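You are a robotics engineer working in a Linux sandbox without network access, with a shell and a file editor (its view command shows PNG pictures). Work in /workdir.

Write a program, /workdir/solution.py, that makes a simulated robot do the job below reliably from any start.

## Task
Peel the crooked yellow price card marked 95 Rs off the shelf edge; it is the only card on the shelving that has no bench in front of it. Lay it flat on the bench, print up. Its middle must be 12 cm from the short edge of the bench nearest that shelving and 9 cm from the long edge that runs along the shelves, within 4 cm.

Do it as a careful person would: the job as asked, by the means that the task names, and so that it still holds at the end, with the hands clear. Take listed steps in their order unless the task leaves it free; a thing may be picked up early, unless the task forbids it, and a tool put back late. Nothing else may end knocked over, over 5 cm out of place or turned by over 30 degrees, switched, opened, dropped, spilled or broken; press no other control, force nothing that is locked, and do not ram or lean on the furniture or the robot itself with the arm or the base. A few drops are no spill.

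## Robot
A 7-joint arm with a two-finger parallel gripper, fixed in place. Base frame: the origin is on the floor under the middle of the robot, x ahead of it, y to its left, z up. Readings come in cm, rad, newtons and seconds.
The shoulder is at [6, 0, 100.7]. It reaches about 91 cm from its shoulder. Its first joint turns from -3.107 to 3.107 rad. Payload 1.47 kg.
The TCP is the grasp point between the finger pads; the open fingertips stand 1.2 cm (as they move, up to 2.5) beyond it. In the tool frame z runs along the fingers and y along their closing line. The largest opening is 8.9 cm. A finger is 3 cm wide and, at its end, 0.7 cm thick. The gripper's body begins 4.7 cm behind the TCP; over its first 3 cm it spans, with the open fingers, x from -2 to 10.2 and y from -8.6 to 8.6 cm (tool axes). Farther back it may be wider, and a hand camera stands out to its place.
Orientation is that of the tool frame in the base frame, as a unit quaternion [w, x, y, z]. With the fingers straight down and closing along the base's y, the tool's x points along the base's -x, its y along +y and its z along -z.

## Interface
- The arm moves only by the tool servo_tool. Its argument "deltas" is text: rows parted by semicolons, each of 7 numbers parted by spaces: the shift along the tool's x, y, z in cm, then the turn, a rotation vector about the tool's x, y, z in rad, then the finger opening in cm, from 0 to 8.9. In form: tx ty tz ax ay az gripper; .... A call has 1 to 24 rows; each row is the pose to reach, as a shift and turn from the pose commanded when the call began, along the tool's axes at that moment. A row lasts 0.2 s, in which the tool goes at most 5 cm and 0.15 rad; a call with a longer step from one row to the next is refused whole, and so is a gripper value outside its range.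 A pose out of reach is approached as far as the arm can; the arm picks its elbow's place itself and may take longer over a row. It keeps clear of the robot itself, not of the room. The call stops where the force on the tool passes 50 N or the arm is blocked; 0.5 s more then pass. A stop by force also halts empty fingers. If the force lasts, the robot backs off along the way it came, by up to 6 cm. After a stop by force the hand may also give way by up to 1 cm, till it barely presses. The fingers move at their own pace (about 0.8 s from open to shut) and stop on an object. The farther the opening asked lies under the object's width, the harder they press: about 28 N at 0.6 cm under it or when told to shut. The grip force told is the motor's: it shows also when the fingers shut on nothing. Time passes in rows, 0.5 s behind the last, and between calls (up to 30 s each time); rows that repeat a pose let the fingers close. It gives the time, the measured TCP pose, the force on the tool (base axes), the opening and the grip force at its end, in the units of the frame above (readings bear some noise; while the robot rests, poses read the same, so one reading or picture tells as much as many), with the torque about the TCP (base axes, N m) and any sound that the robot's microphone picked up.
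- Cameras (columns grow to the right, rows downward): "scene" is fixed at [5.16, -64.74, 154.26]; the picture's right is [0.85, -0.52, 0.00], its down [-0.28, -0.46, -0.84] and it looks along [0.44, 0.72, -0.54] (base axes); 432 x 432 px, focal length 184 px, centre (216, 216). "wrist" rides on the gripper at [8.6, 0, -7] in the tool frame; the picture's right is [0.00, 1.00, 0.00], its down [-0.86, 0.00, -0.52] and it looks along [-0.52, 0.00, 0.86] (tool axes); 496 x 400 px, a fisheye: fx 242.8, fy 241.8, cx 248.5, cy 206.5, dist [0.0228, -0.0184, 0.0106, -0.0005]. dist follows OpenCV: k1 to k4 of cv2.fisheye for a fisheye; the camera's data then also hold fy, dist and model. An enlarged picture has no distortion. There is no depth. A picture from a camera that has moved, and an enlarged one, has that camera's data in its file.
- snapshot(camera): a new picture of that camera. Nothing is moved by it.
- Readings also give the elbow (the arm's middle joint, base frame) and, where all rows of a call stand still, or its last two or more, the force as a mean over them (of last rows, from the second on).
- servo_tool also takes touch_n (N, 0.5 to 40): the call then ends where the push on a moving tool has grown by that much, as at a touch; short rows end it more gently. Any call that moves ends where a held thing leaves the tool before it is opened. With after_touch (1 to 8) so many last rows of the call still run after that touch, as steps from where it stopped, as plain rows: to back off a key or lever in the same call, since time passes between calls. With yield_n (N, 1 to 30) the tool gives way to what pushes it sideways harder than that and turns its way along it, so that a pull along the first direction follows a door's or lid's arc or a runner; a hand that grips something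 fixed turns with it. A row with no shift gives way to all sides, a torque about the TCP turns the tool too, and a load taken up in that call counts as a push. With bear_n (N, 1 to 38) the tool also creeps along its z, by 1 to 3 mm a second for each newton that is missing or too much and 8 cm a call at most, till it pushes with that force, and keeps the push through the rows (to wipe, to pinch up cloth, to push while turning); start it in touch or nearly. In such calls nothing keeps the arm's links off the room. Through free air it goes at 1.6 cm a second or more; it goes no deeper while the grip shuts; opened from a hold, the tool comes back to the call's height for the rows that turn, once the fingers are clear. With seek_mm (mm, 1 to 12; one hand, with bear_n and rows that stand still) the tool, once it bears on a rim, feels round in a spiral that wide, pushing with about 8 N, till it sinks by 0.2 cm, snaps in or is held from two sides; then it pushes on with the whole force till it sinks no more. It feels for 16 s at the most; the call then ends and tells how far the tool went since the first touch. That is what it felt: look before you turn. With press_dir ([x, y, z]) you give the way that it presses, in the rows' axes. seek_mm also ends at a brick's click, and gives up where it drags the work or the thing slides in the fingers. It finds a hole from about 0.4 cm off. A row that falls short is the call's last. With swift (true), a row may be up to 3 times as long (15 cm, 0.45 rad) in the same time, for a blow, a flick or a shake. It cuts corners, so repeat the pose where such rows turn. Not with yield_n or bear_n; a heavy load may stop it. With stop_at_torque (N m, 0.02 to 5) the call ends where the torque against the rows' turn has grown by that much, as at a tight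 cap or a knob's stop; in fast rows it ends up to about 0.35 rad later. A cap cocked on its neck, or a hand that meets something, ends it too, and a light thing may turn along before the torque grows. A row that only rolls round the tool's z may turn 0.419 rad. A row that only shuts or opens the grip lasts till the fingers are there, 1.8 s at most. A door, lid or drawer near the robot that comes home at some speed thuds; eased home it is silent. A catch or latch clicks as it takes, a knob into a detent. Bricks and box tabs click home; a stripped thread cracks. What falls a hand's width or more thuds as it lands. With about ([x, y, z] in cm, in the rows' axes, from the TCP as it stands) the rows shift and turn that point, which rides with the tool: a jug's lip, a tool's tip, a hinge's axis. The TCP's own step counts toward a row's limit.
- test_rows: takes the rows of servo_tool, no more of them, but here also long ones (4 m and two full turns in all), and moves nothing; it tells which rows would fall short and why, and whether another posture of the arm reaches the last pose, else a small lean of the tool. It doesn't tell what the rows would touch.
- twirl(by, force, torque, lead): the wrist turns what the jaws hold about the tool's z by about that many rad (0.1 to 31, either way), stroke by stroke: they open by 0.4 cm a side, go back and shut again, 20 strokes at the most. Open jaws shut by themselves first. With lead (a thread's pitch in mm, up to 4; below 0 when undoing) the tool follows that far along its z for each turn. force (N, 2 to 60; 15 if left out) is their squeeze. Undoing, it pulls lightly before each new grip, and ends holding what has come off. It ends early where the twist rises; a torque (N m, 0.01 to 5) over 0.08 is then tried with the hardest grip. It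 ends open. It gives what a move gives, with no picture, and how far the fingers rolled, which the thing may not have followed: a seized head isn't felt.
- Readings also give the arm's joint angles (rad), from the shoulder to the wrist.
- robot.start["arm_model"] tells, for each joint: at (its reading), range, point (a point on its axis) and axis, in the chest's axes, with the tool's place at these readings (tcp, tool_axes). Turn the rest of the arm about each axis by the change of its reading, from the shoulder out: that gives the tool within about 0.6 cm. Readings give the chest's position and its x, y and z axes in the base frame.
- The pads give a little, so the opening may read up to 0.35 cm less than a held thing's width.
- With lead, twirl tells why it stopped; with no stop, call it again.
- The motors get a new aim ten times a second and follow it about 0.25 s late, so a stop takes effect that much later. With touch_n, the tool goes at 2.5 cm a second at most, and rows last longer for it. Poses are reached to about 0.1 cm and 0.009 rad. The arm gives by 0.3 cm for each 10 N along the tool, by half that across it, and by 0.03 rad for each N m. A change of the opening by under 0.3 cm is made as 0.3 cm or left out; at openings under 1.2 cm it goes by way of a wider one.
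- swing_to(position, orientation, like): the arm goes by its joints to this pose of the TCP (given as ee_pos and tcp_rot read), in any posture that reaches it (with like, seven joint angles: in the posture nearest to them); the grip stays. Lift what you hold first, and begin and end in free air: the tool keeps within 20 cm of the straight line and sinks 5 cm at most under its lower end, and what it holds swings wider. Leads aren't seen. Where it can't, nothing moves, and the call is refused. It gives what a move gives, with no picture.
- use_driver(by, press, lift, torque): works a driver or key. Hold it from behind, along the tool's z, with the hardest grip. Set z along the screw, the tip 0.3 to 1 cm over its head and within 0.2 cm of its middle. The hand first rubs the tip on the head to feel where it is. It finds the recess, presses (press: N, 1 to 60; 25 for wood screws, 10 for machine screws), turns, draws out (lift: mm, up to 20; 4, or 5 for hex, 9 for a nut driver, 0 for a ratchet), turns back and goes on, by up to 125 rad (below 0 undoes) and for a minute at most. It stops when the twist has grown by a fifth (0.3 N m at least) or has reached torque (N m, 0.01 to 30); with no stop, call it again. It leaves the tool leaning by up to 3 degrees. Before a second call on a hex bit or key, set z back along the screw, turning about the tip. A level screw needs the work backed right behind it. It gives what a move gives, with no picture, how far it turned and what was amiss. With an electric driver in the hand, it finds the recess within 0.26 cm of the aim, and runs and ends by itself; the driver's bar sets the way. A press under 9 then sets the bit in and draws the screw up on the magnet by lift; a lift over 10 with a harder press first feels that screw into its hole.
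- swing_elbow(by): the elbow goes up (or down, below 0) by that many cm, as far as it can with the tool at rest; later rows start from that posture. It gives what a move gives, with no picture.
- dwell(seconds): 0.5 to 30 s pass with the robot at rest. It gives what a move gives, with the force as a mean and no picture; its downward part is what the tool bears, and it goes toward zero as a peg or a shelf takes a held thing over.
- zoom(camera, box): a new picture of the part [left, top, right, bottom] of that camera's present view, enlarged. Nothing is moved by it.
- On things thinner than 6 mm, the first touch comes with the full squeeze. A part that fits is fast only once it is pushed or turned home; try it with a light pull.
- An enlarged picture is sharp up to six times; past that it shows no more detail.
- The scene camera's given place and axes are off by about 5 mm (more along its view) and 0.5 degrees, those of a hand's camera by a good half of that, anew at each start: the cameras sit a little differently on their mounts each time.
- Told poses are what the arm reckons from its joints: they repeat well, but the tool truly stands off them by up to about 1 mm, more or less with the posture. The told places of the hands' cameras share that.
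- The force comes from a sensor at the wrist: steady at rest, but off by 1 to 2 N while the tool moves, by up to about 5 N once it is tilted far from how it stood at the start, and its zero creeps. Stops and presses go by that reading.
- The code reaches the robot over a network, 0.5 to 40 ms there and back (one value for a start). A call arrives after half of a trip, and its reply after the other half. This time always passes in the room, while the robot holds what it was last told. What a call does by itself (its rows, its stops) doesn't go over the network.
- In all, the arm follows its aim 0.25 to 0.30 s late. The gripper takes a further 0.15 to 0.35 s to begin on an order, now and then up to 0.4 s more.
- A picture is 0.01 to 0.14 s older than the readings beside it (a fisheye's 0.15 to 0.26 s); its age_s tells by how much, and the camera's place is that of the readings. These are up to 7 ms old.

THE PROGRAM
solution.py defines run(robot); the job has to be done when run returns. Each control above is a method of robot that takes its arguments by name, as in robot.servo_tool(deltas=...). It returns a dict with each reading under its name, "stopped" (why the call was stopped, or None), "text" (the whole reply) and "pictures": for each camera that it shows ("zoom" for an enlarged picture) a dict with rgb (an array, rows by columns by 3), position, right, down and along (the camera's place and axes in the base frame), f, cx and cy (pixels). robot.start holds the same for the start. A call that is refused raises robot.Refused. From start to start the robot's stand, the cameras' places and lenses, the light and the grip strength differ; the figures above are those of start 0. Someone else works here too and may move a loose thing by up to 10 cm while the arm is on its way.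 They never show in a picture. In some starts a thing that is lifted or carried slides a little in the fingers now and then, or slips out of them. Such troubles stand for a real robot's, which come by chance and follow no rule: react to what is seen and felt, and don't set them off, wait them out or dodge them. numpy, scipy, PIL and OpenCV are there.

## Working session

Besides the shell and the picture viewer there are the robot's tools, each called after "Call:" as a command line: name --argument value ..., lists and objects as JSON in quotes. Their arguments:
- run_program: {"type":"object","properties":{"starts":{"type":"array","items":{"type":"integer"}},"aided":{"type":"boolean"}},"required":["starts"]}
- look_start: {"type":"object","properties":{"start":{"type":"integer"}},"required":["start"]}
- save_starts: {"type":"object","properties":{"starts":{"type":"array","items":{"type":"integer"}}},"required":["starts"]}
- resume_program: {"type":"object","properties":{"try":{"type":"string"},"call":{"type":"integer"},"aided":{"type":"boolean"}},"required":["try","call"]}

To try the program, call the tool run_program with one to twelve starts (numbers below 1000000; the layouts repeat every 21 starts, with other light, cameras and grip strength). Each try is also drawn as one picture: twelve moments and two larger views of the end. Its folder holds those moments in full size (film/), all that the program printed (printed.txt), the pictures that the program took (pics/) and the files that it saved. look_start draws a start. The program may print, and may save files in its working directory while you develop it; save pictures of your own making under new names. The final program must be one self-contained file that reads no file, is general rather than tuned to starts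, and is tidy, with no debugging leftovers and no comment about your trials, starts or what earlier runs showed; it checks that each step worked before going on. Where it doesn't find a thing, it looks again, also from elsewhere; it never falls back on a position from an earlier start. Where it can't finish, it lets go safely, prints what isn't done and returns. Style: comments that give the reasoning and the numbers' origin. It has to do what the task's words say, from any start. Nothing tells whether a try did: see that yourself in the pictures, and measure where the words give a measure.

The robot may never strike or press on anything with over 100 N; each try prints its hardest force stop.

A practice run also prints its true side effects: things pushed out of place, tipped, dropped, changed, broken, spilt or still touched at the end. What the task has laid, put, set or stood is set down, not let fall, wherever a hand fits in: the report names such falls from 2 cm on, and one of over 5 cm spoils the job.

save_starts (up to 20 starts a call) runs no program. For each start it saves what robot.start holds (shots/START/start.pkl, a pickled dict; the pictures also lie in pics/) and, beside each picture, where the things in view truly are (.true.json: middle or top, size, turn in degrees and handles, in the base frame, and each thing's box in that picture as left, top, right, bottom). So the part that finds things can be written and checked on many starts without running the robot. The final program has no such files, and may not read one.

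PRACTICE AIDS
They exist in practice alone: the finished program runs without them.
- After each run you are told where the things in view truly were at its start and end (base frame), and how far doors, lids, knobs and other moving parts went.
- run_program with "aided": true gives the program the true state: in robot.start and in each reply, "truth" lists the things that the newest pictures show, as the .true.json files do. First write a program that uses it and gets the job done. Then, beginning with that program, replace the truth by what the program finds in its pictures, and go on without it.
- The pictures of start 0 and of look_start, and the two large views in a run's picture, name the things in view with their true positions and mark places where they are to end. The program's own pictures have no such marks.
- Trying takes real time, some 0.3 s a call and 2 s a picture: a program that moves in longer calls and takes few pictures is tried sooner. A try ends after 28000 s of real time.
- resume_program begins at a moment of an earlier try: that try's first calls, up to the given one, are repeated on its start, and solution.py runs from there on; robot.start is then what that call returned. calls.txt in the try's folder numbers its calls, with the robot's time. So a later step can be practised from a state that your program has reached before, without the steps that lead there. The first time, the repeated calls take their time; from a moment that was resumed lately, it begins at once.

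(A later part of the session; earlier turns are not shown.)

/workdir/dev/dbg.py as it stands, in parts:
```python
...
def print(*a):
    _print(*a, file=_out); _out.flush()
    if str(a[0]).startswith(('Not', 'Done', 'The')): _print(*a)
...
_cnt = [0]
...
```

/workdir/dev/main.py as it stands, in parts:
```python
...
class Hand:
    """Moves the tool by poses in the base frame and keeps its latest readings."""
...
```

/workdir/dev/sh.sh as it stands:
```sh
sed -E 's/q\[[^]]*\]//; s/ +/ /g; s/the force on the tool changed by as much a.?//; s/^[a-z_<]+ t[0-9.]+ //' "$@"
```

Call:
run_program --starts '[101,102,103,1004,1005,1006,20007,20008,20009,300010,300011,300012]'

```text
start 101: the program ran to its end; ended at 59 s after 38 calls; force stops 0; side effects: card end doesn't lie flat; picture: runs/027_start101/film.png
truly, at the start (base frame, cm): price card middle [60.5, 31.3, 125.3], turned -45.0 degrees; pricing bench top top [101.1, -47.3, 80.0], turned -45.0 degrees; spray bottle trigger middle [42.3, -12.2, 102.5], turned to -0.0 degrees (shut 0.0, open 20.0); spray bottle middle [45.6, -13.8, 93.5], turned -25.0 degrees; sponge middle [56.6, -24.0, 81.6]; price card middle [81.5, -24.5, 84.4], turned -45.0 degrees; price card middle [85.0, -21.0, 84.4], turned -45.0 degrees; card block middle [84.9, -21.2, 81.3], turned -45.0 degrees; blank price card middle [88.6, -17.5, 84.4], turned -45.0 degrees; stock card middle [72.1, -38.2, 80.0], turned -45.0 degrees
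truly, at the end (base frame, cm): price card middle [60.5, 31.3, 125.3], turned -45.0 degrees; pricing bench top top [101.1, -47.3, 80.0], turned -45.0 degrees; spray bottle trigger middle [42.3, -12.2, 102.5], turned to -0.0 degrees (shut 0.0, open 20.0); toilet cleaner bottle middle [73.1, 32.5, 138.8], turned -37.0 degrees
truly, parts that move: spray bottle trigger turns from 0 (shut) to 20 (open) degrees: -0 at the start, -0 to -0 on the way, -0 at the end
Not done: peeling the card off and laying it (a pose is out of reach).
The hand could not back off: a pose is out of reach

start 102: the program ran to its end; ended at 116 s after 75 calls; force stops 0; side effects: none; picture: runs/027_start102/film.png
truly, at the start (base frame, cm): price card middle [64.1, 34.8, 125.3], turned -45.0 degrees; pricing bench top top [104.7, -43.8, 80.0], turned -45.0 degrees; spray bottle trigger middle [45.8, -8.8, 102.5], turned to -0.0 degrees (shut 0.0, open 20.0); spray bottle middle [49.3, -9.8, 93.5], turned -16.0 degrees; sponge middle [60.1, -20.5, 81.6]
truly, at the end (base frame, cm): price card middle [75.1, 8.5, 80.0], turned 8.0 degrees; spray bottle middle [49.3, -9.8, 93.5], turned -16.0 degrees; hand wash pouch middle [97.8, 14.0, 103.1], turned -43.0 degrees; spray bottle trigger middle [45.8, -8.8, 102.5], turned to -0.0 degrees (shut 0.0, open 20.0); blank price card middle [92.1, -13.9, 84.4], turned -45.0 degrees; sponge middle [60.1, -20.5, 81.6]; price card middle [100.4, -1.4, 86.8], turned -45.0 degrees; card block middle [88.4, -17.6, 81.3], turned -45.0 degrees; price card middle [95.8, 3.2, 125.5], turned -45.0 degrees; stock card middle [75.7, -34.6, 80.0], turned -45.0 degrees
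truly, parts that move: spray bottle trigger turns from 0 (shut) to 20 (open) degrees: -0 at the start, -0 to -0 on the way, -0 at the end
Done: the card lies flat and print up, 0.7 cm from its place.

start 103: the program ran to its end; ended at 101 s after 67 calls; force stops 0; side effects: none; picture: runs/027_start103/film.png
truly, at the start (base frame, cm): price card middle [60.6, 31.3, 125.3], turned -45.0 degrees; pricing bench top top [101.1, -47.4, 80.0], turned -45.0 degrees; toilet cleaner bottle middle [60.3, 47.1, 100.0], turned -35.0 degrees; bath cleaner bottle middle [37.3, 67.4, 100.0], turned -48.0 degrees; toilet cleaner bottle middle [62.8, 41.2, 138.8], turned -39.0 degrees; bath cleaner bottle middle [48.5, 72.3, 100.0], turned -37.0 degrees; toilet cleaner bottle middle [48.9, 56.4, 138.8], turned -42.0 degrees; toilet cleaner bottle middle [73.1, 32.5, 138.8], turned -37.0 degrees
truly, at the end (base frame, cm): price card middle [71.3, 4.5, 80.0], turned 4.0 degrees; spray bottle middle [45.6, -13.8, 93.5], turned -25.0 degrees; hand wash pouch middle [94.3, 10.4, 103.1], turned -43.0 degrees; blank price card middle [88.6, -17.5, 84.4], turned -45.0 degrees; price card middle [85.0, -21.0, 84.4], turned -45.0 degrees; sponge middle [56.6, -24.0, 81.6]; price card middle [96.8, -5.0, 86.8], turned -45.0 degrees; card block middle [84.9, -21.2, 81.3], turned -45.0 degrees; stock card middle [72.1, -38.2, 80.0], turned -45.0 degrees
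truly, parts that move: spray bottle trigger turns from 0 (shut) to 20 (open) degrees: -0 at the start, -0 to -0 on the way, -0 at the end
Done: the card lies flat and print up, 0.3 cm from its place.

start 1004: the program ran to its end; ended at 106 s after 68 calls; force stops 0; side effects: none; picture: runs/027_start1004/film.png
truly, at the start (base frame, cm): price card middle [60.5, 31.3, 125.3], turned -45.0 degrees; pricing bench top top [101.1, -47.3, 80.0], turned -45.0 degrees; spray bottle trigger middle [42.3, -12.2, 102.5], turned to -0.0 degrees (shut 0.0, open 20.0); spray bottle middle [45.6, -13.8, 93.5], turned -25.0 degrees; sponge middle [56.6, -24.0, 81.6]
truly, at the end (base frame, cm): price card middle [70.5, 4.4, 80.0], turned 5.0 degrees; spray bottle middle [45.6, -13.8, 93.5], turned -25.0 degrees; hand wash pouch middle [94.3, 10.4, 103.1], turned -43.0 degrees; spray bottle trigger middle [42.3, -12.2, 102.5], turned to -0.0 degrees (shut 0.0, open 20.0); sponge middle [56.6, -24.0, 81.6]; blank price card middle [88.6, -17.5, 84.4], turned -45.0 degrees; price card middle [85.0, -21.0, 84.4], turned -45.0 degrees; price card middle [96.8, -5.0, 86.8], turned -45.0 degrees; card block middle [84.9, -21.2, 81.3], turned -45.0 degrees; price card middle [92.2, -0.4, 125.5], turned -45.0 degrees; stock card middle [72.1, -38.2, 80.0], turned -45.0 degrees
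truly, parts that move: spray bottle trigger turns from 0 (shut) to 20 (open) degrees: -0 at the start, -0 to -0 on the way, -0 at the end
Done: the card lies flat and print up, 0.1 cm from its place.

start 1005: the program did not end by itself; ended at 44005 s after 21942 calls; force stops 0; side effects: none; picture: runs/027_start1005/film.png
truly, at the start (base frame, cm): price card middle [64.1, 34.8, 125.3], turned -45.0 degrees; pricing bench top top [104.7, -43.8, 80.0], turned -45.0 degrees; toilet cleaner bottle middle [63.8, 50.7, 100.0], turned -35.0 degrees; nozzle cap middle [62.6, 51.5, 110.8], turned -35.0 degrees; bath cleaner bottle middle [40.8, 71.0, 100.0], turned -48.0 degrees; nozzle cap middle [39.8, 72.0, 110.8], turned -48.0 degrees; bath cleaner bottle middle [52.0, 75.9, 100.0], turned -37.0 degrees; nozzle cap middle [50.9, 76.7, 110.8], turned -37.0 degrees
truly, at the end (base frame, cm): price card middle [74.8, 7.0, 80.0], turned 6.0 degrees; spray bottle middle [49.2, -10.2, 93.5], turned -24.0 degrees; hand wash pouch middle [97.8, 14.0, 103.1], turned -43.0 degrees; sponge middle [60.1, -20.5, 81.6]; spray bottle trigger middle [45.8, -8.7, 102.5], turned to -0.0 degrees (shut 0.0, open 20.0); card block middle [88.4, -17.6, 81.3], turned -45.0 degrees; price card middle [100.4, -1.4, 86.8], turned -45.0 degrees; price card middle [95.8, 3.2, 125.5], turned -45.0 degrees; stock card middle [75.7, -34.6, 80.0], turned -45.0 degrees
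truly, parts that move: spray bottle trigger turns from 0 (shut) to 20 (open) degrees: -0 at the start, -0 to -0 on the way, -0 at the end

start 1006: the program ran to its end; ended at 105 s after 71 calls; force stops 0; side effects: none; picture: runs/027_start1006/film.png
truly, at the start (base frame, cm): price card middle [60.6, 31.3, 125.3], turned -45.0 degrees; pricing bench top top [101.1, -47.4, 80.0], turned -45.0 degrees; nozzle cap middle [59.1, 47.9, 110.8], turned -35.0 degrees; toilet cleaner bottle middle [60.3, 47.1, 100.0], turned -35.0 degrees; bath cleaner bottle middle [37.3, 67.4, 100.0], turned -48.0 degrees; nozzle cap middle [47.4, 73.2, 110.8], turned -37.0 degrees; toilet cleaner bottle middle [48.9, 56.4, 138.8], turned -42.0 degrees; bath cleaner bottle middle [48.5, 72.3, 100.0], turned -37.0 degrees; toilet cleaner bottle middle [62.8, 41.2, 138.8], turned -39.0 degrees; toilet cleaner bottle middle [38.0, 68.1, 138.8], turned -49.0 degrees; bath cleaner bottle middle [27.3, 80.1, 100.0], turned -41.0 degrees; nozzle cap middle [26.3, 81.0, 110.8], turned -41.0 degrees; bleach bottle middle [59.3, 61.0, 140.8], turned -15.0 degrees
truly, at the end (base frame, cm): price card middle [70.7, 4.5, 80.0], turned 5.0 degrees; pricing bench top top [101.1, -47.4, 80.0], turned -45.0 degrees; spray bottle middle [45.6, -13.8, 93.5], turned -25.0 degrees; hand wash pouch middle [94.3, 10.4, 103.1], turned -43.0 degrees; spray bottle trigger middle [42.3, -12.2, 102.5], turned to -0.0 degrees (shut 0.0, open 20.0); sponge middle [56.6, -24.0, 81.6]; blank price card middle [88.6, -17.5, 84.4], turned -45.0 degrees; price card middle [85.0, -21.0, 84.4], turned -45.0 degrees; price card middle [96.8, -5.0, 86.8], turned -45.0 degrees; price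 card middle [81.5, -24.6, 84.4], turned -45.0 degrees; card block middle [84.9, -21.2, 81.3], turned -45.0 degrees; price card middle [92.2, -0.4, 125.5], turned -45.0 degrees; stock card middle [72.1, -38.2, 80.0], turned -45.0 degrees
truly, parts that move: spray bottle trigger turns from 0 (shut) to 20 (open) degrees: -0 at the start, -0 to -0 on the way, -0 at the end
Done: the card lies flat and print up, 0.4 cm from its place.

start 20007: the program ran to its end; ended at 102 s after 68 calls; force stops 0; side effects: none; picture: runs/027_start20007/film.png
truly, at the start (base frame, cm): price card middle [57.0, 27.8, 125.3], turned -45.0 degrees; pricing bench top top [97.6, -50.9, 80.0], turned -45.0 degrees; spray bottle trigger middle [38.8, -15.8, 102.5], turned to -0.0 degrees (shut 0.0, open 20.0); spray bottle middle [42.1, -17.3, 93.5], turned -25.0 degrees; sponge middle [53.0, -27.6, 81.6]; hand wash pouch middle [90.7, 6.9, 103.1], turned -43.0 degrees
truly, at the end (base frame, cm): price card middle [67.1, 0.8, 80.0], turned 1.0 degrees; spray bottle middle [42.1, -17.3, 93.5], turned -25.0 degrees; hand wash pouch middle [90.7, 6.9, 103.1], turned -43.0 degrees; spray bottle trigger middle [38.8, -15.8, 102.5], turned to -0.0 degrees (shut 0.0, open 20.0); sponge middle [53.0, -27.6, 81.6]; blank price card middle [85.0, -21.0, 84.4], turned -45.0 degrees; price card middle [81.5, -24.5, 84.4], turned -45.0 degrees; price card middle [93.3, -8.5, 86.8], turned -45.0 degrees; card block middle [81.3, -24.7, 81.3], turned -45.0 degrees; price card middle [88.7, -3.9, 125.5], turned -45.0 degrees; stock card middle [68.6, -41.7, 80.0], turned -45.0 degrees
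truly, parts that move: spray bottle trigger turns from 0 (shut) to 20 (open) degrees: -0 at the start, -0 to -0 on the way, -0 at the end
Done: the card lies flat and print up, 0.1 cm from its place.

start 20008: the program ran to its end; ended at 104 s after 68 calls; force stops 0; side effects: none; picture: runs/027_start20008/film.png
truly, at the start (base frame, cm): price card middle [64.1, 34.8, 125.3], turned -45.0 degrees; pricing bench top top [104.7, -43.8, 80.0], turned -45.0 degrees; nozzle cap middle [62.6, 51.5, 110.8], turned -35.0 degrees; toilet cleaner bottle middle [63.8, 50.7, 100.0], turned -35.0 degrees; toilet cleaner bottle middle [66.3, 44.8, 138.8], turned -39.0 degrees; toilet cleaner bottle middle [52.4, 60.0, 138.8], turned -42.0 degrees; bath cleaner bottle middle [40.8, 71.0, 100.0], turned -48.0 degrees; spray bottle trigger middle [45.8, -8.7, 102.5], turned to -0.0 degrees (shut 0.0, open 20.0)
truly, at the end (base frame, cm): price card middle [74.3, 7.9, 80.0], turned 8.0 degrees; pricing bench top top [104.7, -43.8, 80.0], turned -45.0 degrees; spray bottle middle [49.1, -10.2, 93.5], turned -25.0 degrees; hand wash pouch middle [97.8, 14.0, 103.1], turned -43.0 degrees; blank price card middle [92.1, -13.9, 84.4], turned -45.0 degrees; sponge middle [60.1, -20.5, 81.6]; price card middle [88.6, -17.5, 84.4], turned -45.0 degrees; price card middle [100.4, -1.4, 86.8], turned -45.0 degrees; price card middle [85.0, -21.0, 84.4], turned -45.0 degrees; card block middle [88.4, -17.6, 81.3], turned -45.0 degrees; price card middle [95.8, 3.2, 125.5], turned -45.0 degrees; stock card middle [75.7, -34.6, 80.0], turned -45.0 degrees
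truly, parts that move: spray bottle trigger turns from 0 (shut) to 20 (open) degrees: -0 at the start, -0 to -0 on the way, -0 at the end
Done: the card lies flat and print up, 0.3 cm from its place.

start 20009: the program ran to its end; ended at 114 s after 73 calls; force stops 0; side effects: none; picture: runs/027_start20009/film.png
truly, at the start (base frame, cm): price card middle [60.5, 31.3, 125.3], turned -45.0 degrees; pricing bench top top [101.1, -47.3, 80.0], turned -45.0 degrees; spray bottle trigger middle [42.3, -12.2, 102.5], turned to -0.0 degrees (shut 0.0, open 20.0); spray bottle middle [45.6, -13.8, 93.5], turned -25.0 degrees; sponge middle [56.6, -24.0, 81.6]
truly, at the end (base frame, cm): price card middle [71.6, 5.1, 80.0], turned 7.0 degrees; spray bottle middle [45.6, -13.8, 93.5], turned -25.0 degrees; hand wash pouch middle [94.3, 10.4, 103.1], turned -43.0 degrees; blank price card middle [88.6, -17.5, 84.4], turned -45.0 degrees; price card middle [85.0, -21.0, 84.4], turned -45.0 degrees; price card middle [96.8, -5.0, 86.8], turned -45.0 degrees; spray bottle trigger middle [42.3, -12.2, 102.5], turned to -0.0 degrees (shut 0.0, open 20.0); sponge middle [56.6, -24.0, 81.6]; card block middle [84.9, -21.2, 81.3], turned -45.0 degrees; price card middle [92.2, -0.4, 125.5], turned -45.0 degrees; stock card middle [72.1, -38.2, 80.0], turned -45.0 degrees
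truly, parts that move: spray bottle trigger turns from 0 (shut) to 20 (open) degrees: -0 at the start, -0 to -0 on the way, -0 at the end
Done: the card lies flat and print up, 0.2 cm from its place.

start 300010: the program ran to its end; ended at 107 s after 69 calls; force stops 0; side effects: none; picture: runs/027_start300010/film.png
truly, at the start (base frame, cm): price card middle [64.1, 34.8, 125.3], turned -45.0 degrees; pricing bench top top [104.7, -43.8, 80.0], turned -45.0 degrees; spray bottle trigger middle [45.8, -8.7, 102.5], turned to -0.0 degrees (shut 0.0, open 20.0); spray bottle middle [49.1, -10.2, 93.5], turned -25.0 degrees; sponge middle [60.1, -20.5, 81.6]
truly, at the end (base frame, cm): price card middle [73.7, 8.0, 80.0], turned 8.0 degrees; spray bottle middle [49.1, -10.2, 93.5], turned -25.0 degrees; hand wash pouch middle [97.8, 14.0, 103.1], turned -43.0 degrees; sponge middle [60.1, -20.5, 81.6]; blank price card middle [92.1, -13.9, 84.4], turned -45.0 degrees; price card middle [88.6, -17.5, 84.4], turned -45.0 degrees; price card middle [100.4, -1.4, 86.8], turned -45.0 degrees; card block middle [88.4, -17.6, 81.3], turned -45.0 degrees; price card middle [95.8, 3.2, 125.5], turned -45.0 degrees; stock card middle [75.7, -34.6, 80.0], turned -45.0 degrees
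truly, parts that move: spray bottle trigger turns from 0 (shut) to 20 (open) degrees: -0 at the start, -0 to -0 on the way, -0 at the end
Done: the card lies flat and print up, 0.2 cm from its place.

start 300011: the program ran to its end; ended at 116 s after 73 calls; force stops 0; side effects: none; picture: runs/027_start300011/film.png
truly, at the start (base frame, cm): price card middle [60.6, 31.3, 125.3], turned -45.0 degrees; pricing bench top top [101.1, -47.4, 80.0], turned -45.0 degrees; spray bottle trigger middle [42.3, -12.2, 102.5], turned to -0.0 degrees (shut 0.0, open 20.0); spray bottle middle [45.6, -13.8, 93.5], turned -25.0 degrees; sponge middle [56.6, -24.0, 81.6]; stock card middle [72.1, -38.2, 80.0], turned -45.0 degrees; price card middle [81.5, -24.6, 84.4], turned -45.0 degrees; price card middle [85.0, -21.0, 84.4], turned -45.0 degrees; card block middle [84.9, -21.2, 81.3], turned -45.0 degrees; blank price card middle [88.6, -17.5, 84.4], turned -45.0 degrees
truly, at the end (base frame, cm): price card middle [70.9, 5.1, 80.0], turned 5.0 degrees; pricing bench top top [101.1, -47.4, 80.0], turned -45.0 degrees; spray bottle middle [45.6, -13.8, 93.5], turned -25.0 degrees; hand wash pouch middle [94.3, 10.4, 103.1], turned -43.0 degrees; spray bottle trigger middle [42.3, -12.2, 102.5], turned to -0.0 degrees (shut 0.0, open 20.0); blank price card middle [88.6, -17.5, 84.4], turned -45.0 degrees; sponge middle [56.6, -24.0, 81.6]; price card middle [96.8, -5.0, 86.8], turned -45.0 degrees; card block middle [84.9, -21.2, 81.3], turned -45.0 degrees; price card middle [92.2, -0.4, 125.5], turned -45.0 degrees; stock card middle [72.1, -38.2, 80.0], turned -45.0 degrees
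truly, parts that move: spray bottle trigger turns from 0 (shut) to 20 (open) degrees: -0 at the start, -0 to -0 on the way, -0 at the end
Done: the card lies flat and print up, 0.3 cm from its place.

start 300012: the program ran to its end; ended at 130 s after 82 calls; force stops 0; side effects: none; picture: runs/027_start300012/film.png
truly, at the start (base frame, cm): price card middle [57.0, 27.8, 125.3], turned -45.0 degrees; pricing bench top top [97.6, -50.9, 80.0], turned -45.0 degrees; spray bottle trigger middle [38.8, -15.8, 102.5], turned to -0.0 degrees (shut 0.0, open 20.0); spray bottle middle [42.1, -17.3, 93.5], turned -25.0 degrees; sponge middle [53.0, -27.6, 81.6]
truly, at the end (base frame, cm): price card middle [67.2, 0.9, 80.0], turned 2.0 degrees; spray bottle middle [42.1, -17.3, 93.5], turned -25.0 degrees; hand wash pouch middle [90.7, 6.9, 103.1], turned -43.0 degrees; sponge middle [53.0, -27.6, 81.6]; blank price card middle [85.0, -21.0, 84.4], turned -45.0 degrees; price card middle [81.5, -24.6, 84.4], turned -45.0 degrees; price card middle [93.3, -8.5, 86.8], turned -45.0 degrees; card block middle [81.3, -24.7, 81.3], turned -45.0 degrees; stock card middle [68.6, -41.7, 80.0], turned -45.0 degrees
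truly, parts that move: spray bottle trigger turns from 0 (shut) to 20 (open) degrees: -0 at the start, -0 to -0 on the way, -0 at the end
Done: the card lies flat and print up, 0.2 cm from its place.
```

```bash
cd /workdir; ls runs/027_start101 runs/027_start1005 | head -30; cat runs/027_start101/calls.txt | cut -c1-100; echo; sed -n 50,90p runs/027_start1005/calls.txt | cut -c1-100; tail -3 runs/027_start1005/calls.txt; du -sh runs/027_start1005; diff dev/main.py solution.py && echo same
```

```text
runs/027_start1005:
calls.txt
film
film.png
pics
printed.txt
solution.py

runs/027_start101:
calls.txt
film
film.png
pics
printed.txt
solution.py
1 1.6 s servo_tool
2 3.0 s swing_elbow
3 6.0 s servo_tool
4 8.9 s servo_tool
5 12.1 s servo_tool
6 12.9 s swing_elbow
7 15.8 s servo_tool
8 16.6 s swing_elbow
9 19.7 s servo_tool
10 21.0 s swing_elbow
11 23.9 s servo_tool
12 26.8 s servo_tool
13 27.7 s swing_elbow
14 30.6 s servo_tool
15 31.4 s swing_elbow
16 34.4 s servo_tool
17 35.5 s swing_elbow
18 38.5 s servo_tool
19 39.5 s swing_elbow
20 42.4 s servo_tool
21 43.8 s swing_elbow
22 46.0 s servo_tool
23 46.8 s swing_elbow
24 47.7 s servo_tool
25 48.5 s swing_elbow
26 49.5 s servo_tool
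27 50.3 s swing_elbow
28 51.2 s servo_tool
29 52.1 s swing_elbow
30 53.1 s servo_tool
31 53.8 s servo_tool
32 54.6 s swing_elbow
33 55.5 s servo_tool
34 56.3 s swing_elbow
35 57.0 s servo_tool
36 57.8 s swing_elbow
37 58.5 s servo_tool
38 59.4 s swing_elbow

50 69.7 s servo_tool
51 71.5 s servo_tool
52 73.4 s servo_tool
53 74.4 s swing_elbow
54 75.8 s servo_tool
55 76.8 s swing_elbow
56 81.0 s servo_tool
57 82.5 s servo_tool
58 83.5 s servo_tool
59 87.8 s servo_tool
60 93.2 s servo_tool
61 94.9 s servo_tool
62 95.8 s servo_tool
63 97.4 s servo_tool
64 99.2 s servo_tool
65 100.3 s swing_elbow
66 103.3 s servo_tool
67 106.3 s servo_tool
68 107.2 s swing_elbow
69 110.2 s servo_tool
70 111.2 s swing_elbow
71 114.2 s servo_tool
72 115.2 s swing_elbow
73 118.2 s servo_tool
74 119.1 s swing_elbow
75 122.1 s servo_tool
76 123.1 s swing_elbow
77 126.1 s servo_tool
78 127.2 s swing_elbow
79 130.3 s servo_tool
80 131.3 s swing_elbow
81 134.3 s servo_tool
82 135.3 s swing_elbow
83 138.3 s servo_tool
84 139.4 s swing_elbow
85 142.3 s servo_tool
86 143.4 s swing_elbow
87 146.3 s servo_tool
88 147.4 s swing_elbow
89 150.4 s servo_tool
90 151.4 s swing_elbow
21940 44001.1 s swing_elbow
21941 44004.1 s servo_tool
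21942 44005.1 s swing_elbow
9.9M	runs/027_start1005
same
```

View /workdir/runs/027_start101/film.png

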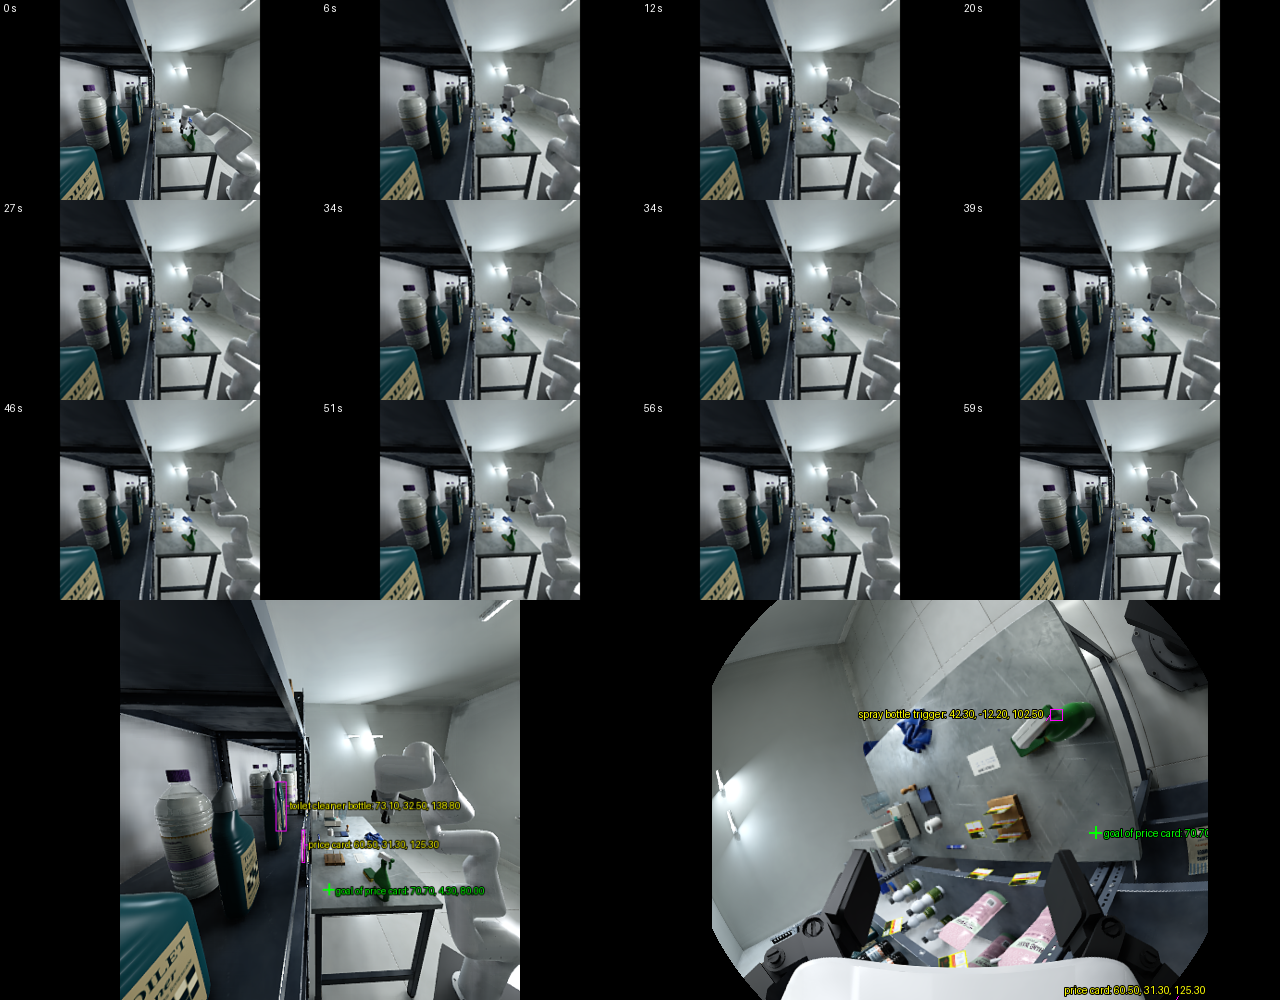

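View /workdir/runs/027_start1005/film.png

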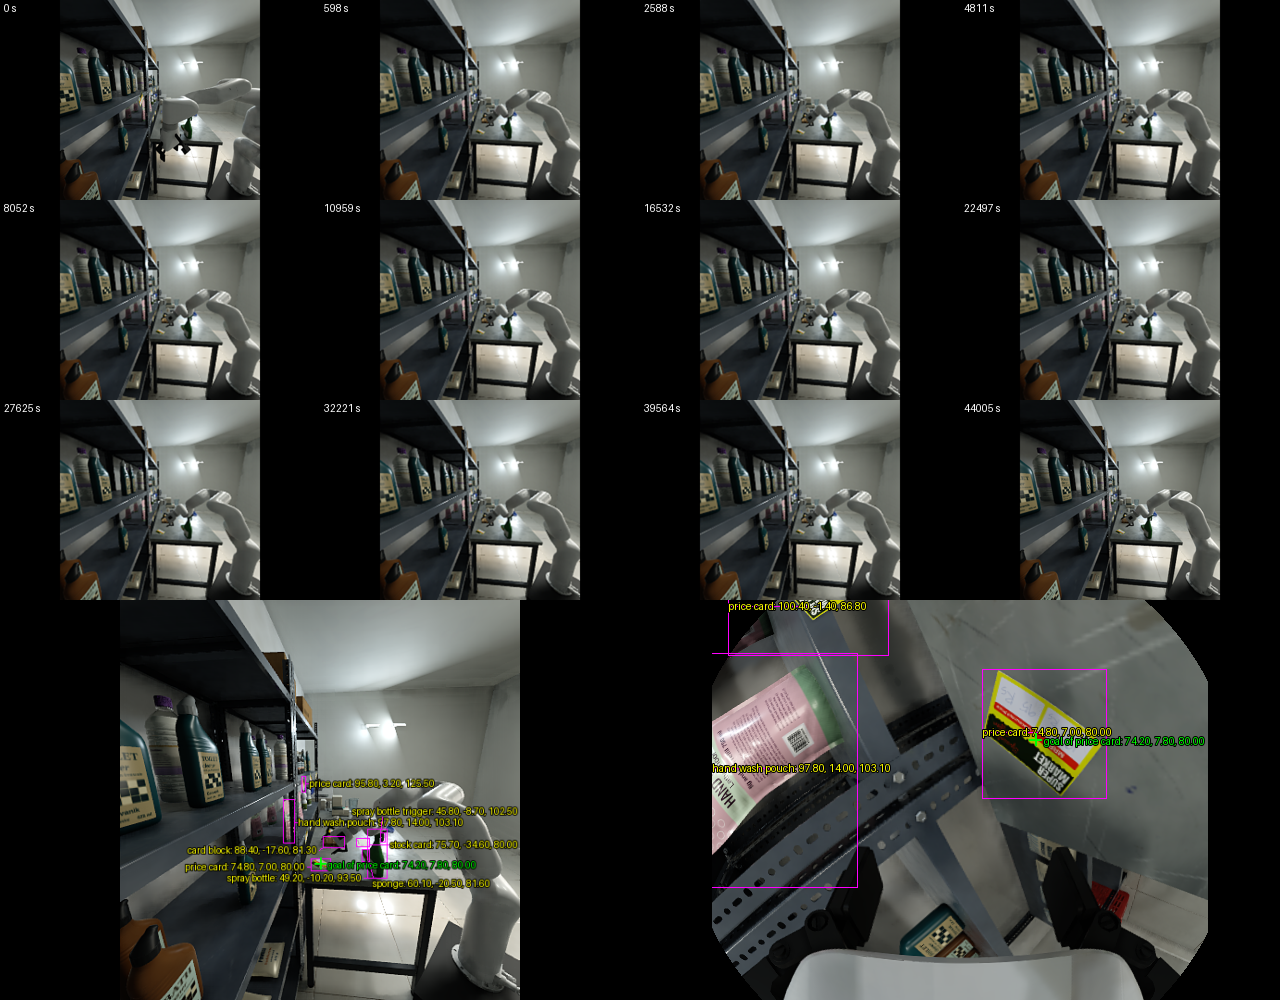

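```bash
cd /workdir && cat >> dev/dbg.py <<'EOF'
_n_uncapped = Hand.note
def _capped(self, r):
    _cnt[0] += 1
    if _cnt[0] > CAP: raise SystemError('call cap')
    return _n_uncapped(self, r)
Hand.note = _capped
CAP = 160
EOF
cat > dev/x6.py <<'EOF'

CAP = 75
_gl = Hand.glide
def _g(self, joints, opening=None):
    print('GLIDE to', joints, 'from', self.joints)
    return _gl(self, joints, opening)
Hand.glide = _g
EOF
cat dev/main.py dev/dbg.py dev/x6.py > solution.py
```

```text
(no output)
```

Call:
run_program --starts '[101,1005,102]' --aided true

```text
start 101: the program ran to its end; ended at 58 s after 37 calls; force stops 0; side effects: card end doesn't lie flat; picture: runs/028_start101/film.png
truly, at the start (base frame, cm): price card middle [60.5, 31.3, 125.3], turned -45.0 degrees; pricing bench top top [101.1, -47.3, 80.0], turned -45.0 degrees; spray bottle trigger middle [42.3, -12.2, 102.5], turned to -0.0 degrees (shut 0.0, open 20.0); spray bottle middle [45.6, -13.8, 93.5], turned -25.0 degrees; sponge middle [56.6, -24.0, 81.6]; price card middle [81.5, -24.5, 84.4], turned -45.0 degrees; price card middle [85.0, -21.0, 84.4], turned -45.0 degrees; card block middle [84.9, -21.2, 81.3], turned -45.0 degrees; blank price card middle [88.6, -17.5, 84.4], turned -45.0 degrees; stock card middle [72.1, -38.2, 80.0], turned -45.0 degrees
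truly, at the end (base frame, cm): price card middle [60.5, 31.3, 125.3], turned -45.0 degrees; pricing bench top top [101.1, -47.3, 80.0], turned -45.0 degrees; spray bottle trigger middle [42.3, -12.2, 102.5], turned to -0.0 degrees (shut 0.0, open 20.0); toilet cleaner bottle middle [73.1, 32.5, 138.8], turned -37.0 degrees
truly, parts that move: spray bottle trigger turns from 0 (shut) to 20 (open) degrees: -0 at the start, -0 to -0 on the way, -0 at the end
Not done: peeling the card off and laying it (a pose is out of reach).
The hand could not back off: a pose is out of reach

start 1005: the program ran to its end; ended at 103 s after 67 calls; force stops 0; side effects: none; picture: runs/028_start1005/film.png
truly, at the start (base frame, cm): price card middle [64.1, 34.8, 125.3], turned -45.0 degrees; pricing bench top top [104.7, -43.8, 80.0], turned -45.0 degrees; toilet cleaner bottle middle [63.8, 50.7, 100.0], turned -35.0 degrees; nozzle cap middle [62.6, 51.5, 110.8], turned -35.0 degrees; bath cleaner bottle middle [40.8, 71.0, 100.0], turned -48.0 degrees; nozzle cap middle [39.8, 72.0, 110.8], turned -48.0 degrees; bath cleaner bottle middle [52.0, 75.9, 100.0], turned -37.0 degrees; nozzle cap middle [50.9, 76.7, 110.8], turned -37.0 degrees
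truly, at the end (base frame, cm): price card middle [73.7, 7.0, 80.0], turned 6.0 degrees; spray bottle middle [49.1, -10.2, 93.5], turned -25.0 degrees; spray bottle trigger middle [45.8, -8.7, 102.5], turned to -0.0 degrees (shut 0.0, open 20.0); sponge middle [60.1, -20.5, 81.6]; hand wash pouch middle [97.8, 14.0, 103.1], turned -43.0 degrees; price card middle [88.6, -17.5, 84.4], turned -45.0 degrees; blank price card middle [92.1, -13.9, 84.4], turned -45.0 degrees; card block middle [88.4, -17.6, 81.3], turned -45.0 degrees; price card middle [100.4, -1.4, 86.8], turned -45.0 degrees; price card middle [95.8, 3.2, 125.5], turned -45.0 degrees; stock card middle [75.7, -34.6, 80.0], turned -45.0 degrees
truly, parts that move: spray bottle trigger turns from 0 (shut) to 20 (open) degrees: -0 at the start, -0 to -0 on the way, -0 at the end
Done: the card lies flat and print up, 0.2 cm from its place.

start 102: the program ran to its end; ended at 120 s after 77 calls; force stops 0; side effects: none; picture: runs/028_start102/film.png
truly, at the start (base frame, cm): price card middle [64.1, 34.8, 125.3], turned -45.0 degrees; pricing bench top top [104.7, -43.8, 80.0], turned -45.0 degrees; spray bottle trigger middle [45.8, -8.8, 102.5], turned to -0.0 degrees (shut 0.0, open 20.0); spray bottle middle [49.3, -9.8, 93.5], turned -16.0 degrees; sponge middle [60.1, -20.5, 81.6]
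truly, at the end (base frame, cm): price card middle [74.4, 8.5, 80.0], turned 7.0 degrees; spray bottle middle [49.3, -9.8, 93.5], turned -16.0 degrees; hand wash pouch middle [97.8, 14.0, 103.1], turned -43.0 degrees; blank price card middle [92.1, -13.9, 84.4], turned -45.0 degrees; spray bottle trigger middle [45.8, -8.8, 102.5], turned to -0.0 degrees (shut 0.0, open 20.0); sponge middle [60.1, -20.5, 81.6]; price card middle [100.4, -1.4, 86.8], turned -45.0 degrees; card block middle [88.4, -17.6, 81.3], turned -45.0 degrees; price card middle [95.8, 3.2, 125.5], turned -45.0 degrees; stock card middle [75.7, -34.6, 80.0], turned -45.0 degrees
truly, parts that move: spray bottle trigger turns from 0 (shut) to 20 (open) degrees: -0 at the start, -0 to -0 on the way, -0 at the end
Done: the card lies flat and print up, 0.4 cm from its place.
```

```bash
cd /workdir && for s in 101 1005; do echo == $s; sed -E 's/ CARD.*//; s/F\[[^]]*\]//; s/ +/ /g; s/the force on the tool changed by as much a.?//; s/keep_elbow_up<[a-z_]*/ELB/' runs/028_start$s/log.txt | cut -c1-150 | grep -v CARDFIT | head -85; done
```

```text
== 101
run<run t0.0 p[ 52.76 -8.21 102.18] w8.88/0 q[-1.97 -0.79 1.33 1.84 0.76 1.54 2.39] 
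move<find_task t1.6 p[ 52.75 -8.19 120.04] w8.88/0 q[-2.25 -0.58 1.42 1.19 0.62 1.97 2.55] 
ELB t3.1 p[ 52.75 -8.22 120. ] w8.88/0 q[-2.47 -0.18 2.14 1.23 0.15 1.81 2.86] 
GLIDE to [ 0.28 -0.69 -0.21 1.83 -0.06 1.21 -2.8 ] from [-2.47 -0.18 2.14 1.23 0.15 1.81 2.86]
glide t6.1 p[ 50.46 -6.59 123.59] w8.88/0 q[-2.28 0. 2.25 1.28 -0.22 1.81 1.64] 
glide t9.0 p[ 48.21 -5.07 126.95] w8.88/0 q[-2.29 0.07 2.47 1.27 -0.45 1.89 0.38] 
glide t12.1 p[ 46.06 -3.68 130.04] w8.88/0 q[-2.17 0.14 2.54 1.28 -0.66 1.97 -0.85] 
glide t15.1 p[ 44.41 -2.49 132.74] w8.88/0 q[-2.05 0.26 2.62 1.34 -0.83 1.99 -1.84] 
ELB t15.9 p[ 44.41 -2.54 132.77] w8.88/0 q[-2.05 0.26 2.62 1.34 -0.83 1.99 -1.83] 
glide t18.9 p[ 43.54 -1.87 134.05] w8.88/0 q[-1.99 0.28 2.63 1.33 -0.88 2.02 -2.41] 
ELB t19.7 p[ 43.55 -1.9 134.06] w8.88/0 q[-1.99 0.28 2.63 1.33 -0.88 2.02 -2.41] 
glide t22.6 p[ 43.18 -1.69 134.63] w8.88/0 q[-1.92 0.24 2.58 1.27 -0.9 2.08 -2.72] 
ELB t23.5 p[ 43.16 -1.68 134.67] w8.88/0 q[-1.92 0.24 2.58 1.27 -0.9 2.08 -2.72] 
glide t26.6 p[ 43.02 -1.51 134.87] w8.88/0 q[-1.94 0.23 2.61 1.28 -0.92 2.09 -2.86] 
glide t29.5 p[ 42.91 -1.45 135.02] w8.88/0 q[-1.9 0.24 2.59 1.29 -0.95 2.1 -2.92] 
ELB t30.4 p[ 42.92 -1.52 135.03] w8.88/0 q[-1.9 0.24 2.59 1.29 -0.95 2.1 -2.92] 
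glide t33.3 p[ 42.87 -1.49 135.07] w8.88/0 q[-1.48 0.32 2.36 1.26 -1.12 2.23 -2.92] 
ELB t34.4 p[ 42.88 -1.47 135.07] w8.88/0 q[-1.76 0.25 2.5 1.27 -1. 2.15 -2.97] 
glide t37.4 p[ 42.8 -1.43 135.11] w8.88/0 q[-1.29 0.39 2.31 1.27 -1.24 2.32 -2.92] 
ELB t38.4 p[ 42.89 -1.52 135.07] w8.88/0 q[-1.48 0.32 2.37 1.28 -1.14 2.23 -2.95] 
glide t41.3 p[ 42.89 -1.43 135.11] w8.88/0 q[-1.15 0.45 2.3 1.29 -1.36 2.4 -2.96] 
ELB t42.6 p[ 42.82 -1.54 135.12] w8.88/0 q[-1.75 0.27 2.53 1.32 -1.06 2.15 -3.04] 
glide t44.8 p[ 42.93 -1.34 134.82] w8.88/0 q[-0.84 0.56 2.22 1.23 -1.59 2.6 -3.06] 
ELB t45.7 p[ 42.93 -1.35 134.82] w8.88/0 q[-0.89 0.52 2.21 1.23 -1.52 2.56 -3.06] 
glide t46.7 p[ 43.01 -1.27 134.67] w8.88/0 q[-0.9 0.52 2.21 1.25 -1.52 2.55 -3.06] 
ELB t47.5 p[ 42.97 -1.29 134.67] w8.88/0 q[-0.9 0.52 2.21 1.25 -1.52 2.55 -3.06] 
glide t48.4 p[ 42.93 -1.26 134.52] w8.88/0 q[-0.9 0.53 2.22 1.26 -1.52 2.55 -3.06] 
ELB t49.3 p[ 42.93 -1.26 134.52] w8.88/0 q[-0.9 0.53 2.22 1.26 -1.52 2.55 -3.06] 
glide t50.2 p[ 42.97 -1.11 134.41] w8.88/0 q[-0.9 0.52 2.21 1.26 -1.52 2.56 -3.06] 
ELB t51.1 p[ 42.97 -1.11 134.41] w8.88/0 q[-0.9 0.52 2.21 1.26 -1.52 2.56 -3.06] 
Not done: peeling the card off and laying it (a pose is out of reach).
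grip<withdraw t52.0 p[ 42.97 -1.1 134.41] w8.88/0 q[-0.9 0.52 2.21 1.26 -1.52 2.56 -3.06] 
move<withdraw t52.8 p[ 42.95 -0.81 134.52] w8.88/0 q[-0.88 0.51 2.2 1.25 -1.52 2.55 -3.06] 
ELB t53.6 p[ 42.96 -0.84 134.51] w8.88/0 q[-0.89 0.52 2.2 1.25 -1.52 2.55 -3.06] 
move<withdraw t54.3 p[ 42.97 -0.68 134.51] w8.88/0 q[-0.88 0.51 2.19 1.25 -1.51 2.55 -3.06] 
ELB t55.2 p[ 42.97 -0.69 134.51] w8.88/0 q[-0.88 0.51 2.19 1.25 -1.51 2.55 -3.06] 
move<withdraw t55.9 p[ 42.9 -0.45 134.6 ] w8.88/0 q[-0.87 0.5 2.19 1.24 -1.51 2.55 -3.06] 
ELB t56.7 p[ 42.89 -0.45 134.61] w8.88/0 q[-0.87 0.5 2.19 1.24 -1.51 2.55 -3.06] 
move<withdraw t57.5 p[ 42.82 -0.26 134.77] w8.88/0 q[-0.87 0.5 2.18 1.23 -1.51 2.55 -3.06] 
ELB t58.3 p[ 42.82 -0.26 134.75] w8.88/0 q[-0.87 0.5 2.19 1.23 -1.51 2.55 -3.06] 
The hand could not back off: a pose is out of reach
== 1005
run<run t0.0 p[ 31.45 37.08 102.04] w8.87/0 q[ 0.96 -0.09 0.01 1.99 -0. 1.25 -2.17] 
move<find_task t1.6 p[ 31.49 37.04 119.98] w8.87/0 q[ 0.94 0.01 0.04 1.35 -0. 1.78 -2.17] 
GLIDE to [ 0.28 -0.69 -0.21 1.83 -0.06 1.21 -2.8 ] from [ 0.94 0.01 0.04 1.35 -0. 1.78 -2.17]
glide t4.5 p[ 42.89 -1.47 135.08] w8.87/0 q[ 0.7 -0.77 -0.36 1.81 -0.38 1.28 -2.57] 
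ELB t5.8 p[ 42.88 -1.43 135.03] w8.87/0 q[ 0.21 -0.68 -0.18 1.83 -0.01 1.22 -2.84] 
GLIDE to [ 0.28 -0.55 -0.03 2.05 0.19 1.2 -1.57] from [ 0.21 -0.68 -0.18 1.83 -0.01 1.22 -2.84]
glide t10.2 p[ 44.28 13.42 120.1 ] w8.87/0 q[ 0.02 -0.56 0.14 2.05 0.32 1.22 -1.68] 
GLIDE to [ 0.04 -0.19 -0.04 1.77 0.41 1.28 -1.45] from [ 0.02 -0.56 0.14 2.04 0.32 1.22 -1.68]
glide t13.4 p[ 54.14 8.47 118.02] w8.87/0 q[-0.04 -0.18 0.03 1.77 0.43 1.29 -1.46] 
GLIDE to [-0.34 -0.25 -0.1 1.95 0.79 1.32 -1.34] from [-0.04 -0.18 0.03 1.77 0.43 1.29 -1.46]
glide t17.1 p[ 52.37 -4.77 117.06] w8.87/0 q[-0.19 -0.26 -0.22 1.96 0.76 1.3 -1.32] 
CORNER (array([72. , 22.18, 80.5 ]), np.float32(8.155075))
GLIDE to [ 0.11 0.34 -0.05 1.26 0.02 1.54 -2.26] from [-0.19 -0.26 -0.22 1.95 0.76 1.3 -1.32]
glide t21.9 p[ 60.03 1.86 110.57] w0.00/23 q[-0. 0.19 -0.05 1.42 0.18 1.49 -2.02] 
glide t23.4 p[ 62.78 4. 108.52] w0.00/22 q[ 0.07 0.34 0.01 1.26 0. 1.53 -2.25] 
move<feel_height t25.3 p[70.56 4.57 86.99] w0.00/22 q[ 0.05 0.7 0.03 1.32 -0.02 1.12 -2.24] 
feel<feel_height t29.4 p[70.63 4.51 82.37] w0.00/22 q[ 0.04 0.76 0.03 1.36 -0.02 1.02 -2.24] stopped in row 18: the force on the tool changed by as mu
move<feel_height t30.4 p[70.63 4.45 86.35] w0.00/23 q[ 0.04 0.71 0.04 1.32 -0.02 1.11 -2.24] 
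GLIDE to [ 0.11 0.34 -0.05 1.26 0.02 1.54 -2.26] from [ 0.04 0.71 0.04 1.32 -0.02 1.11 -2.24]
glide t32.2 p[ 62.69 3.99 108.46] w0.00/23 q[ 0.02 0.34 0.07 1.26 -0.02 1.54 -2.24] 
GLIDE to [ 0.71 -0.4 -0.02 1.85 -0.42 0.79 -2.8 ] from [ 0.02 0.34 0.07 1.26 -0.02 1.54 -2.24]
glide t35.2 p[ 50.31 24.59 129.71] w8.87/0 q[ 0.3 -0.37 0.23 1.83 -0.21 0.88 -2.82] 
glide t36.2 p[ 48.15 28.05 133.19] w8.87/0 q[ 0.37 -0.42 0.23 1.87 -0.21 0.75 -2.94] 
GLIDE to [ 0.81 -0.34 0.02 1.99 -1.15 0.74 -1.65] from [ 0.37 -0.42 0.23 1.86 -0.21 0.75 -2.94]
glide t39.1 p[ 48.62 32.46 128.89] w8.87/0 q[-0.05 -0.49 0.66 2.05 -0.66 0.47 -1.92] 
ELB t40.1 p[ 48.64 32.44 128.86] w8.87/0 q[ 0.1 -0.44 0.55 2.03 -0.8 0.52 -1.83] 
move<measure_card t44.8 p[ 49.99 31.88 118.69] w2.52/0 q[ 0.75 0.52 0.42 1.74 -1.99 2.28 -1.11] 
ELB t45.7 p[ 50.02 31.85 118.66] w2.52/0 q[ 0.75 0.52 0.42 1.74 -1.99 2.28 -1.11] 
move<pinch t48.5 p[ 58.35 40.45 118.76] w2.52/0 q[ 0.85 0.88 0.32 1.15 -2.19 2.08 -1.34] 
ELB t49.4 p[ 58.39 40.38 118.77] w2.52/0 q[ 0.84 0.87 0.32 1.16 -2.19 2.08 -1.33] 
feel<pinch t52.0 p[ 61.5 37.45 121.18] w2.52/0 q[ 0.78 0.81 0.3 1.19 -2.19 2. -1.33] 
grip<pinch t53.5 p[ 61.49 37.44 121.18] w0.09/23 q[ 0.78 0.81 0.3 1.19 -2.19 2. -1.33] 
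peel<take_off t57.1 p[ 59.93 35.32 121.18] w0.09/24 q[ 0.64 0.5 0.38 1.67 -2.2 1.85 -1.08] 
peel<take_off t59.9 p[ 52.85 28.15 121.18] w0.09/23 q[ 0.61 0.18 0.4 2.08 -2.06 1.88 -0.95] 
GLIDE to [ 0.03 0. -0.05 1.82 0.11 0.72 1.38] from [ 0.61 0.18 0.4 2.08 -2.06 1.88 -0.95]
glide t62.9 p[ 56.67 20.27 118.9 ] w0.09/23 q[ 0.5 0.23 0.41 1.68 -1.44 1.78 -0.52] 
glide t66.0 p[ 60.21 13.02 116.96] w0.09/24 q[ 0.29 0.2 0.33 1.44 -0.9 1.58 -0.01] 
glide t68.9 p[ 63.55 6.33 114.94] w0.09/24 q[ 0.06 0.11 0.18 1.51 -0.37 1.23 0.59] 
glide t72.0 p[ 66.7 -0.33 113.23] w0.09/23 q[-0.08 0. 0.05 1.81 0.12 0.73 1.38] 
move<set_on_edge t73.8 p[72.56 5.22 98.16] w0.09/24 q[0.02 0.3 0.06 1.87 0.01 0.36 1.53] 
move<set_on_edge t75.2 p[72.5 5.08 91.6 ] w0.09/24 q[-0.02 0.4 0.1 1.94 -0.04 0.2 1.56] 
feel<set_on_edge t79.4 p[72.6 5.13 88.28] w0.09/23 q[-0.01 0.47 0.08 1.95 -0.04 0.12 1.56] 
grip<widen t80.9 p[73.2 5.22 88.7 ] w1.48/0 q[ 0. 0.47 0.08 1.92 -0.04 0.14 1.56] 
grip<widen t81.9 p[73.77 5.32 89.12] w2.99/0 q[ 0. 0.48 0.08 1.89 -0.04 0.16 1.56] 
lower_flat<lay_down t86.3 p[70.29 4.87 83.48] w2.99/0 q[ 0.02 0.53 0.06 1.85 -0.04 0.39 1.56] 
lower_flat<lay_down t88.3 p[70.41 4.94 83.62] w3.13/2 q[ 0.03 0.57 0.06 1.74 -0.04 0.57 1.56] stopped in row 7: 
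grip<widen t89.2 p[70.04 4.88 83.51] w3.60/0 q[ 0.03 0.56 0.06 1.74 -0.04 0.58 1.56] 
lower_flat<lay_down t94.7 p[70.68 4.9 82.75] w3.60/0 q[ 0.05 0.85 0.04 1.18 -0.04 1.2 1.56] 
feel<lower_flat t96.3 p[70.82 4.91 82.63] w3.55/0 q[ 0.05 0.85 0.04 1.18 -0.04 1.2 1.56] stopped in row 5: 
grip<widen t97.8 p[70.52 4.9 82.63] w4.17/0 q[ 0.05 0.84 0.04 1.2 -0.04 1.19 1.56] 
grip<widen t98.8 p[70.19 4.86 82.62] w4.76/0 q[ 0.05 0.82 0.04 1.23 -0.04 1.18 1.56] 
move<lower_flat t100.6 p[70.21 4.85 85.19] w4.76/0 q[ 0.05 0.79 0.04 1.2 -0.03 1.23 1.56] 
GLIDE to [ 0.08 0.55 -0. 1.42 0.01 1.08 1.54] from [ 0.05 0.79 0.04 1.2 -0.03 1.23 1.56]
glide t102.2 p[69.71 4.88 92.87] w8.87/0 q[ 0.04 0.54 0.04 1.44 -0.02 1.08 1.55] 
Done: the card lies flat and print up, 0.2 cm from its place.
```

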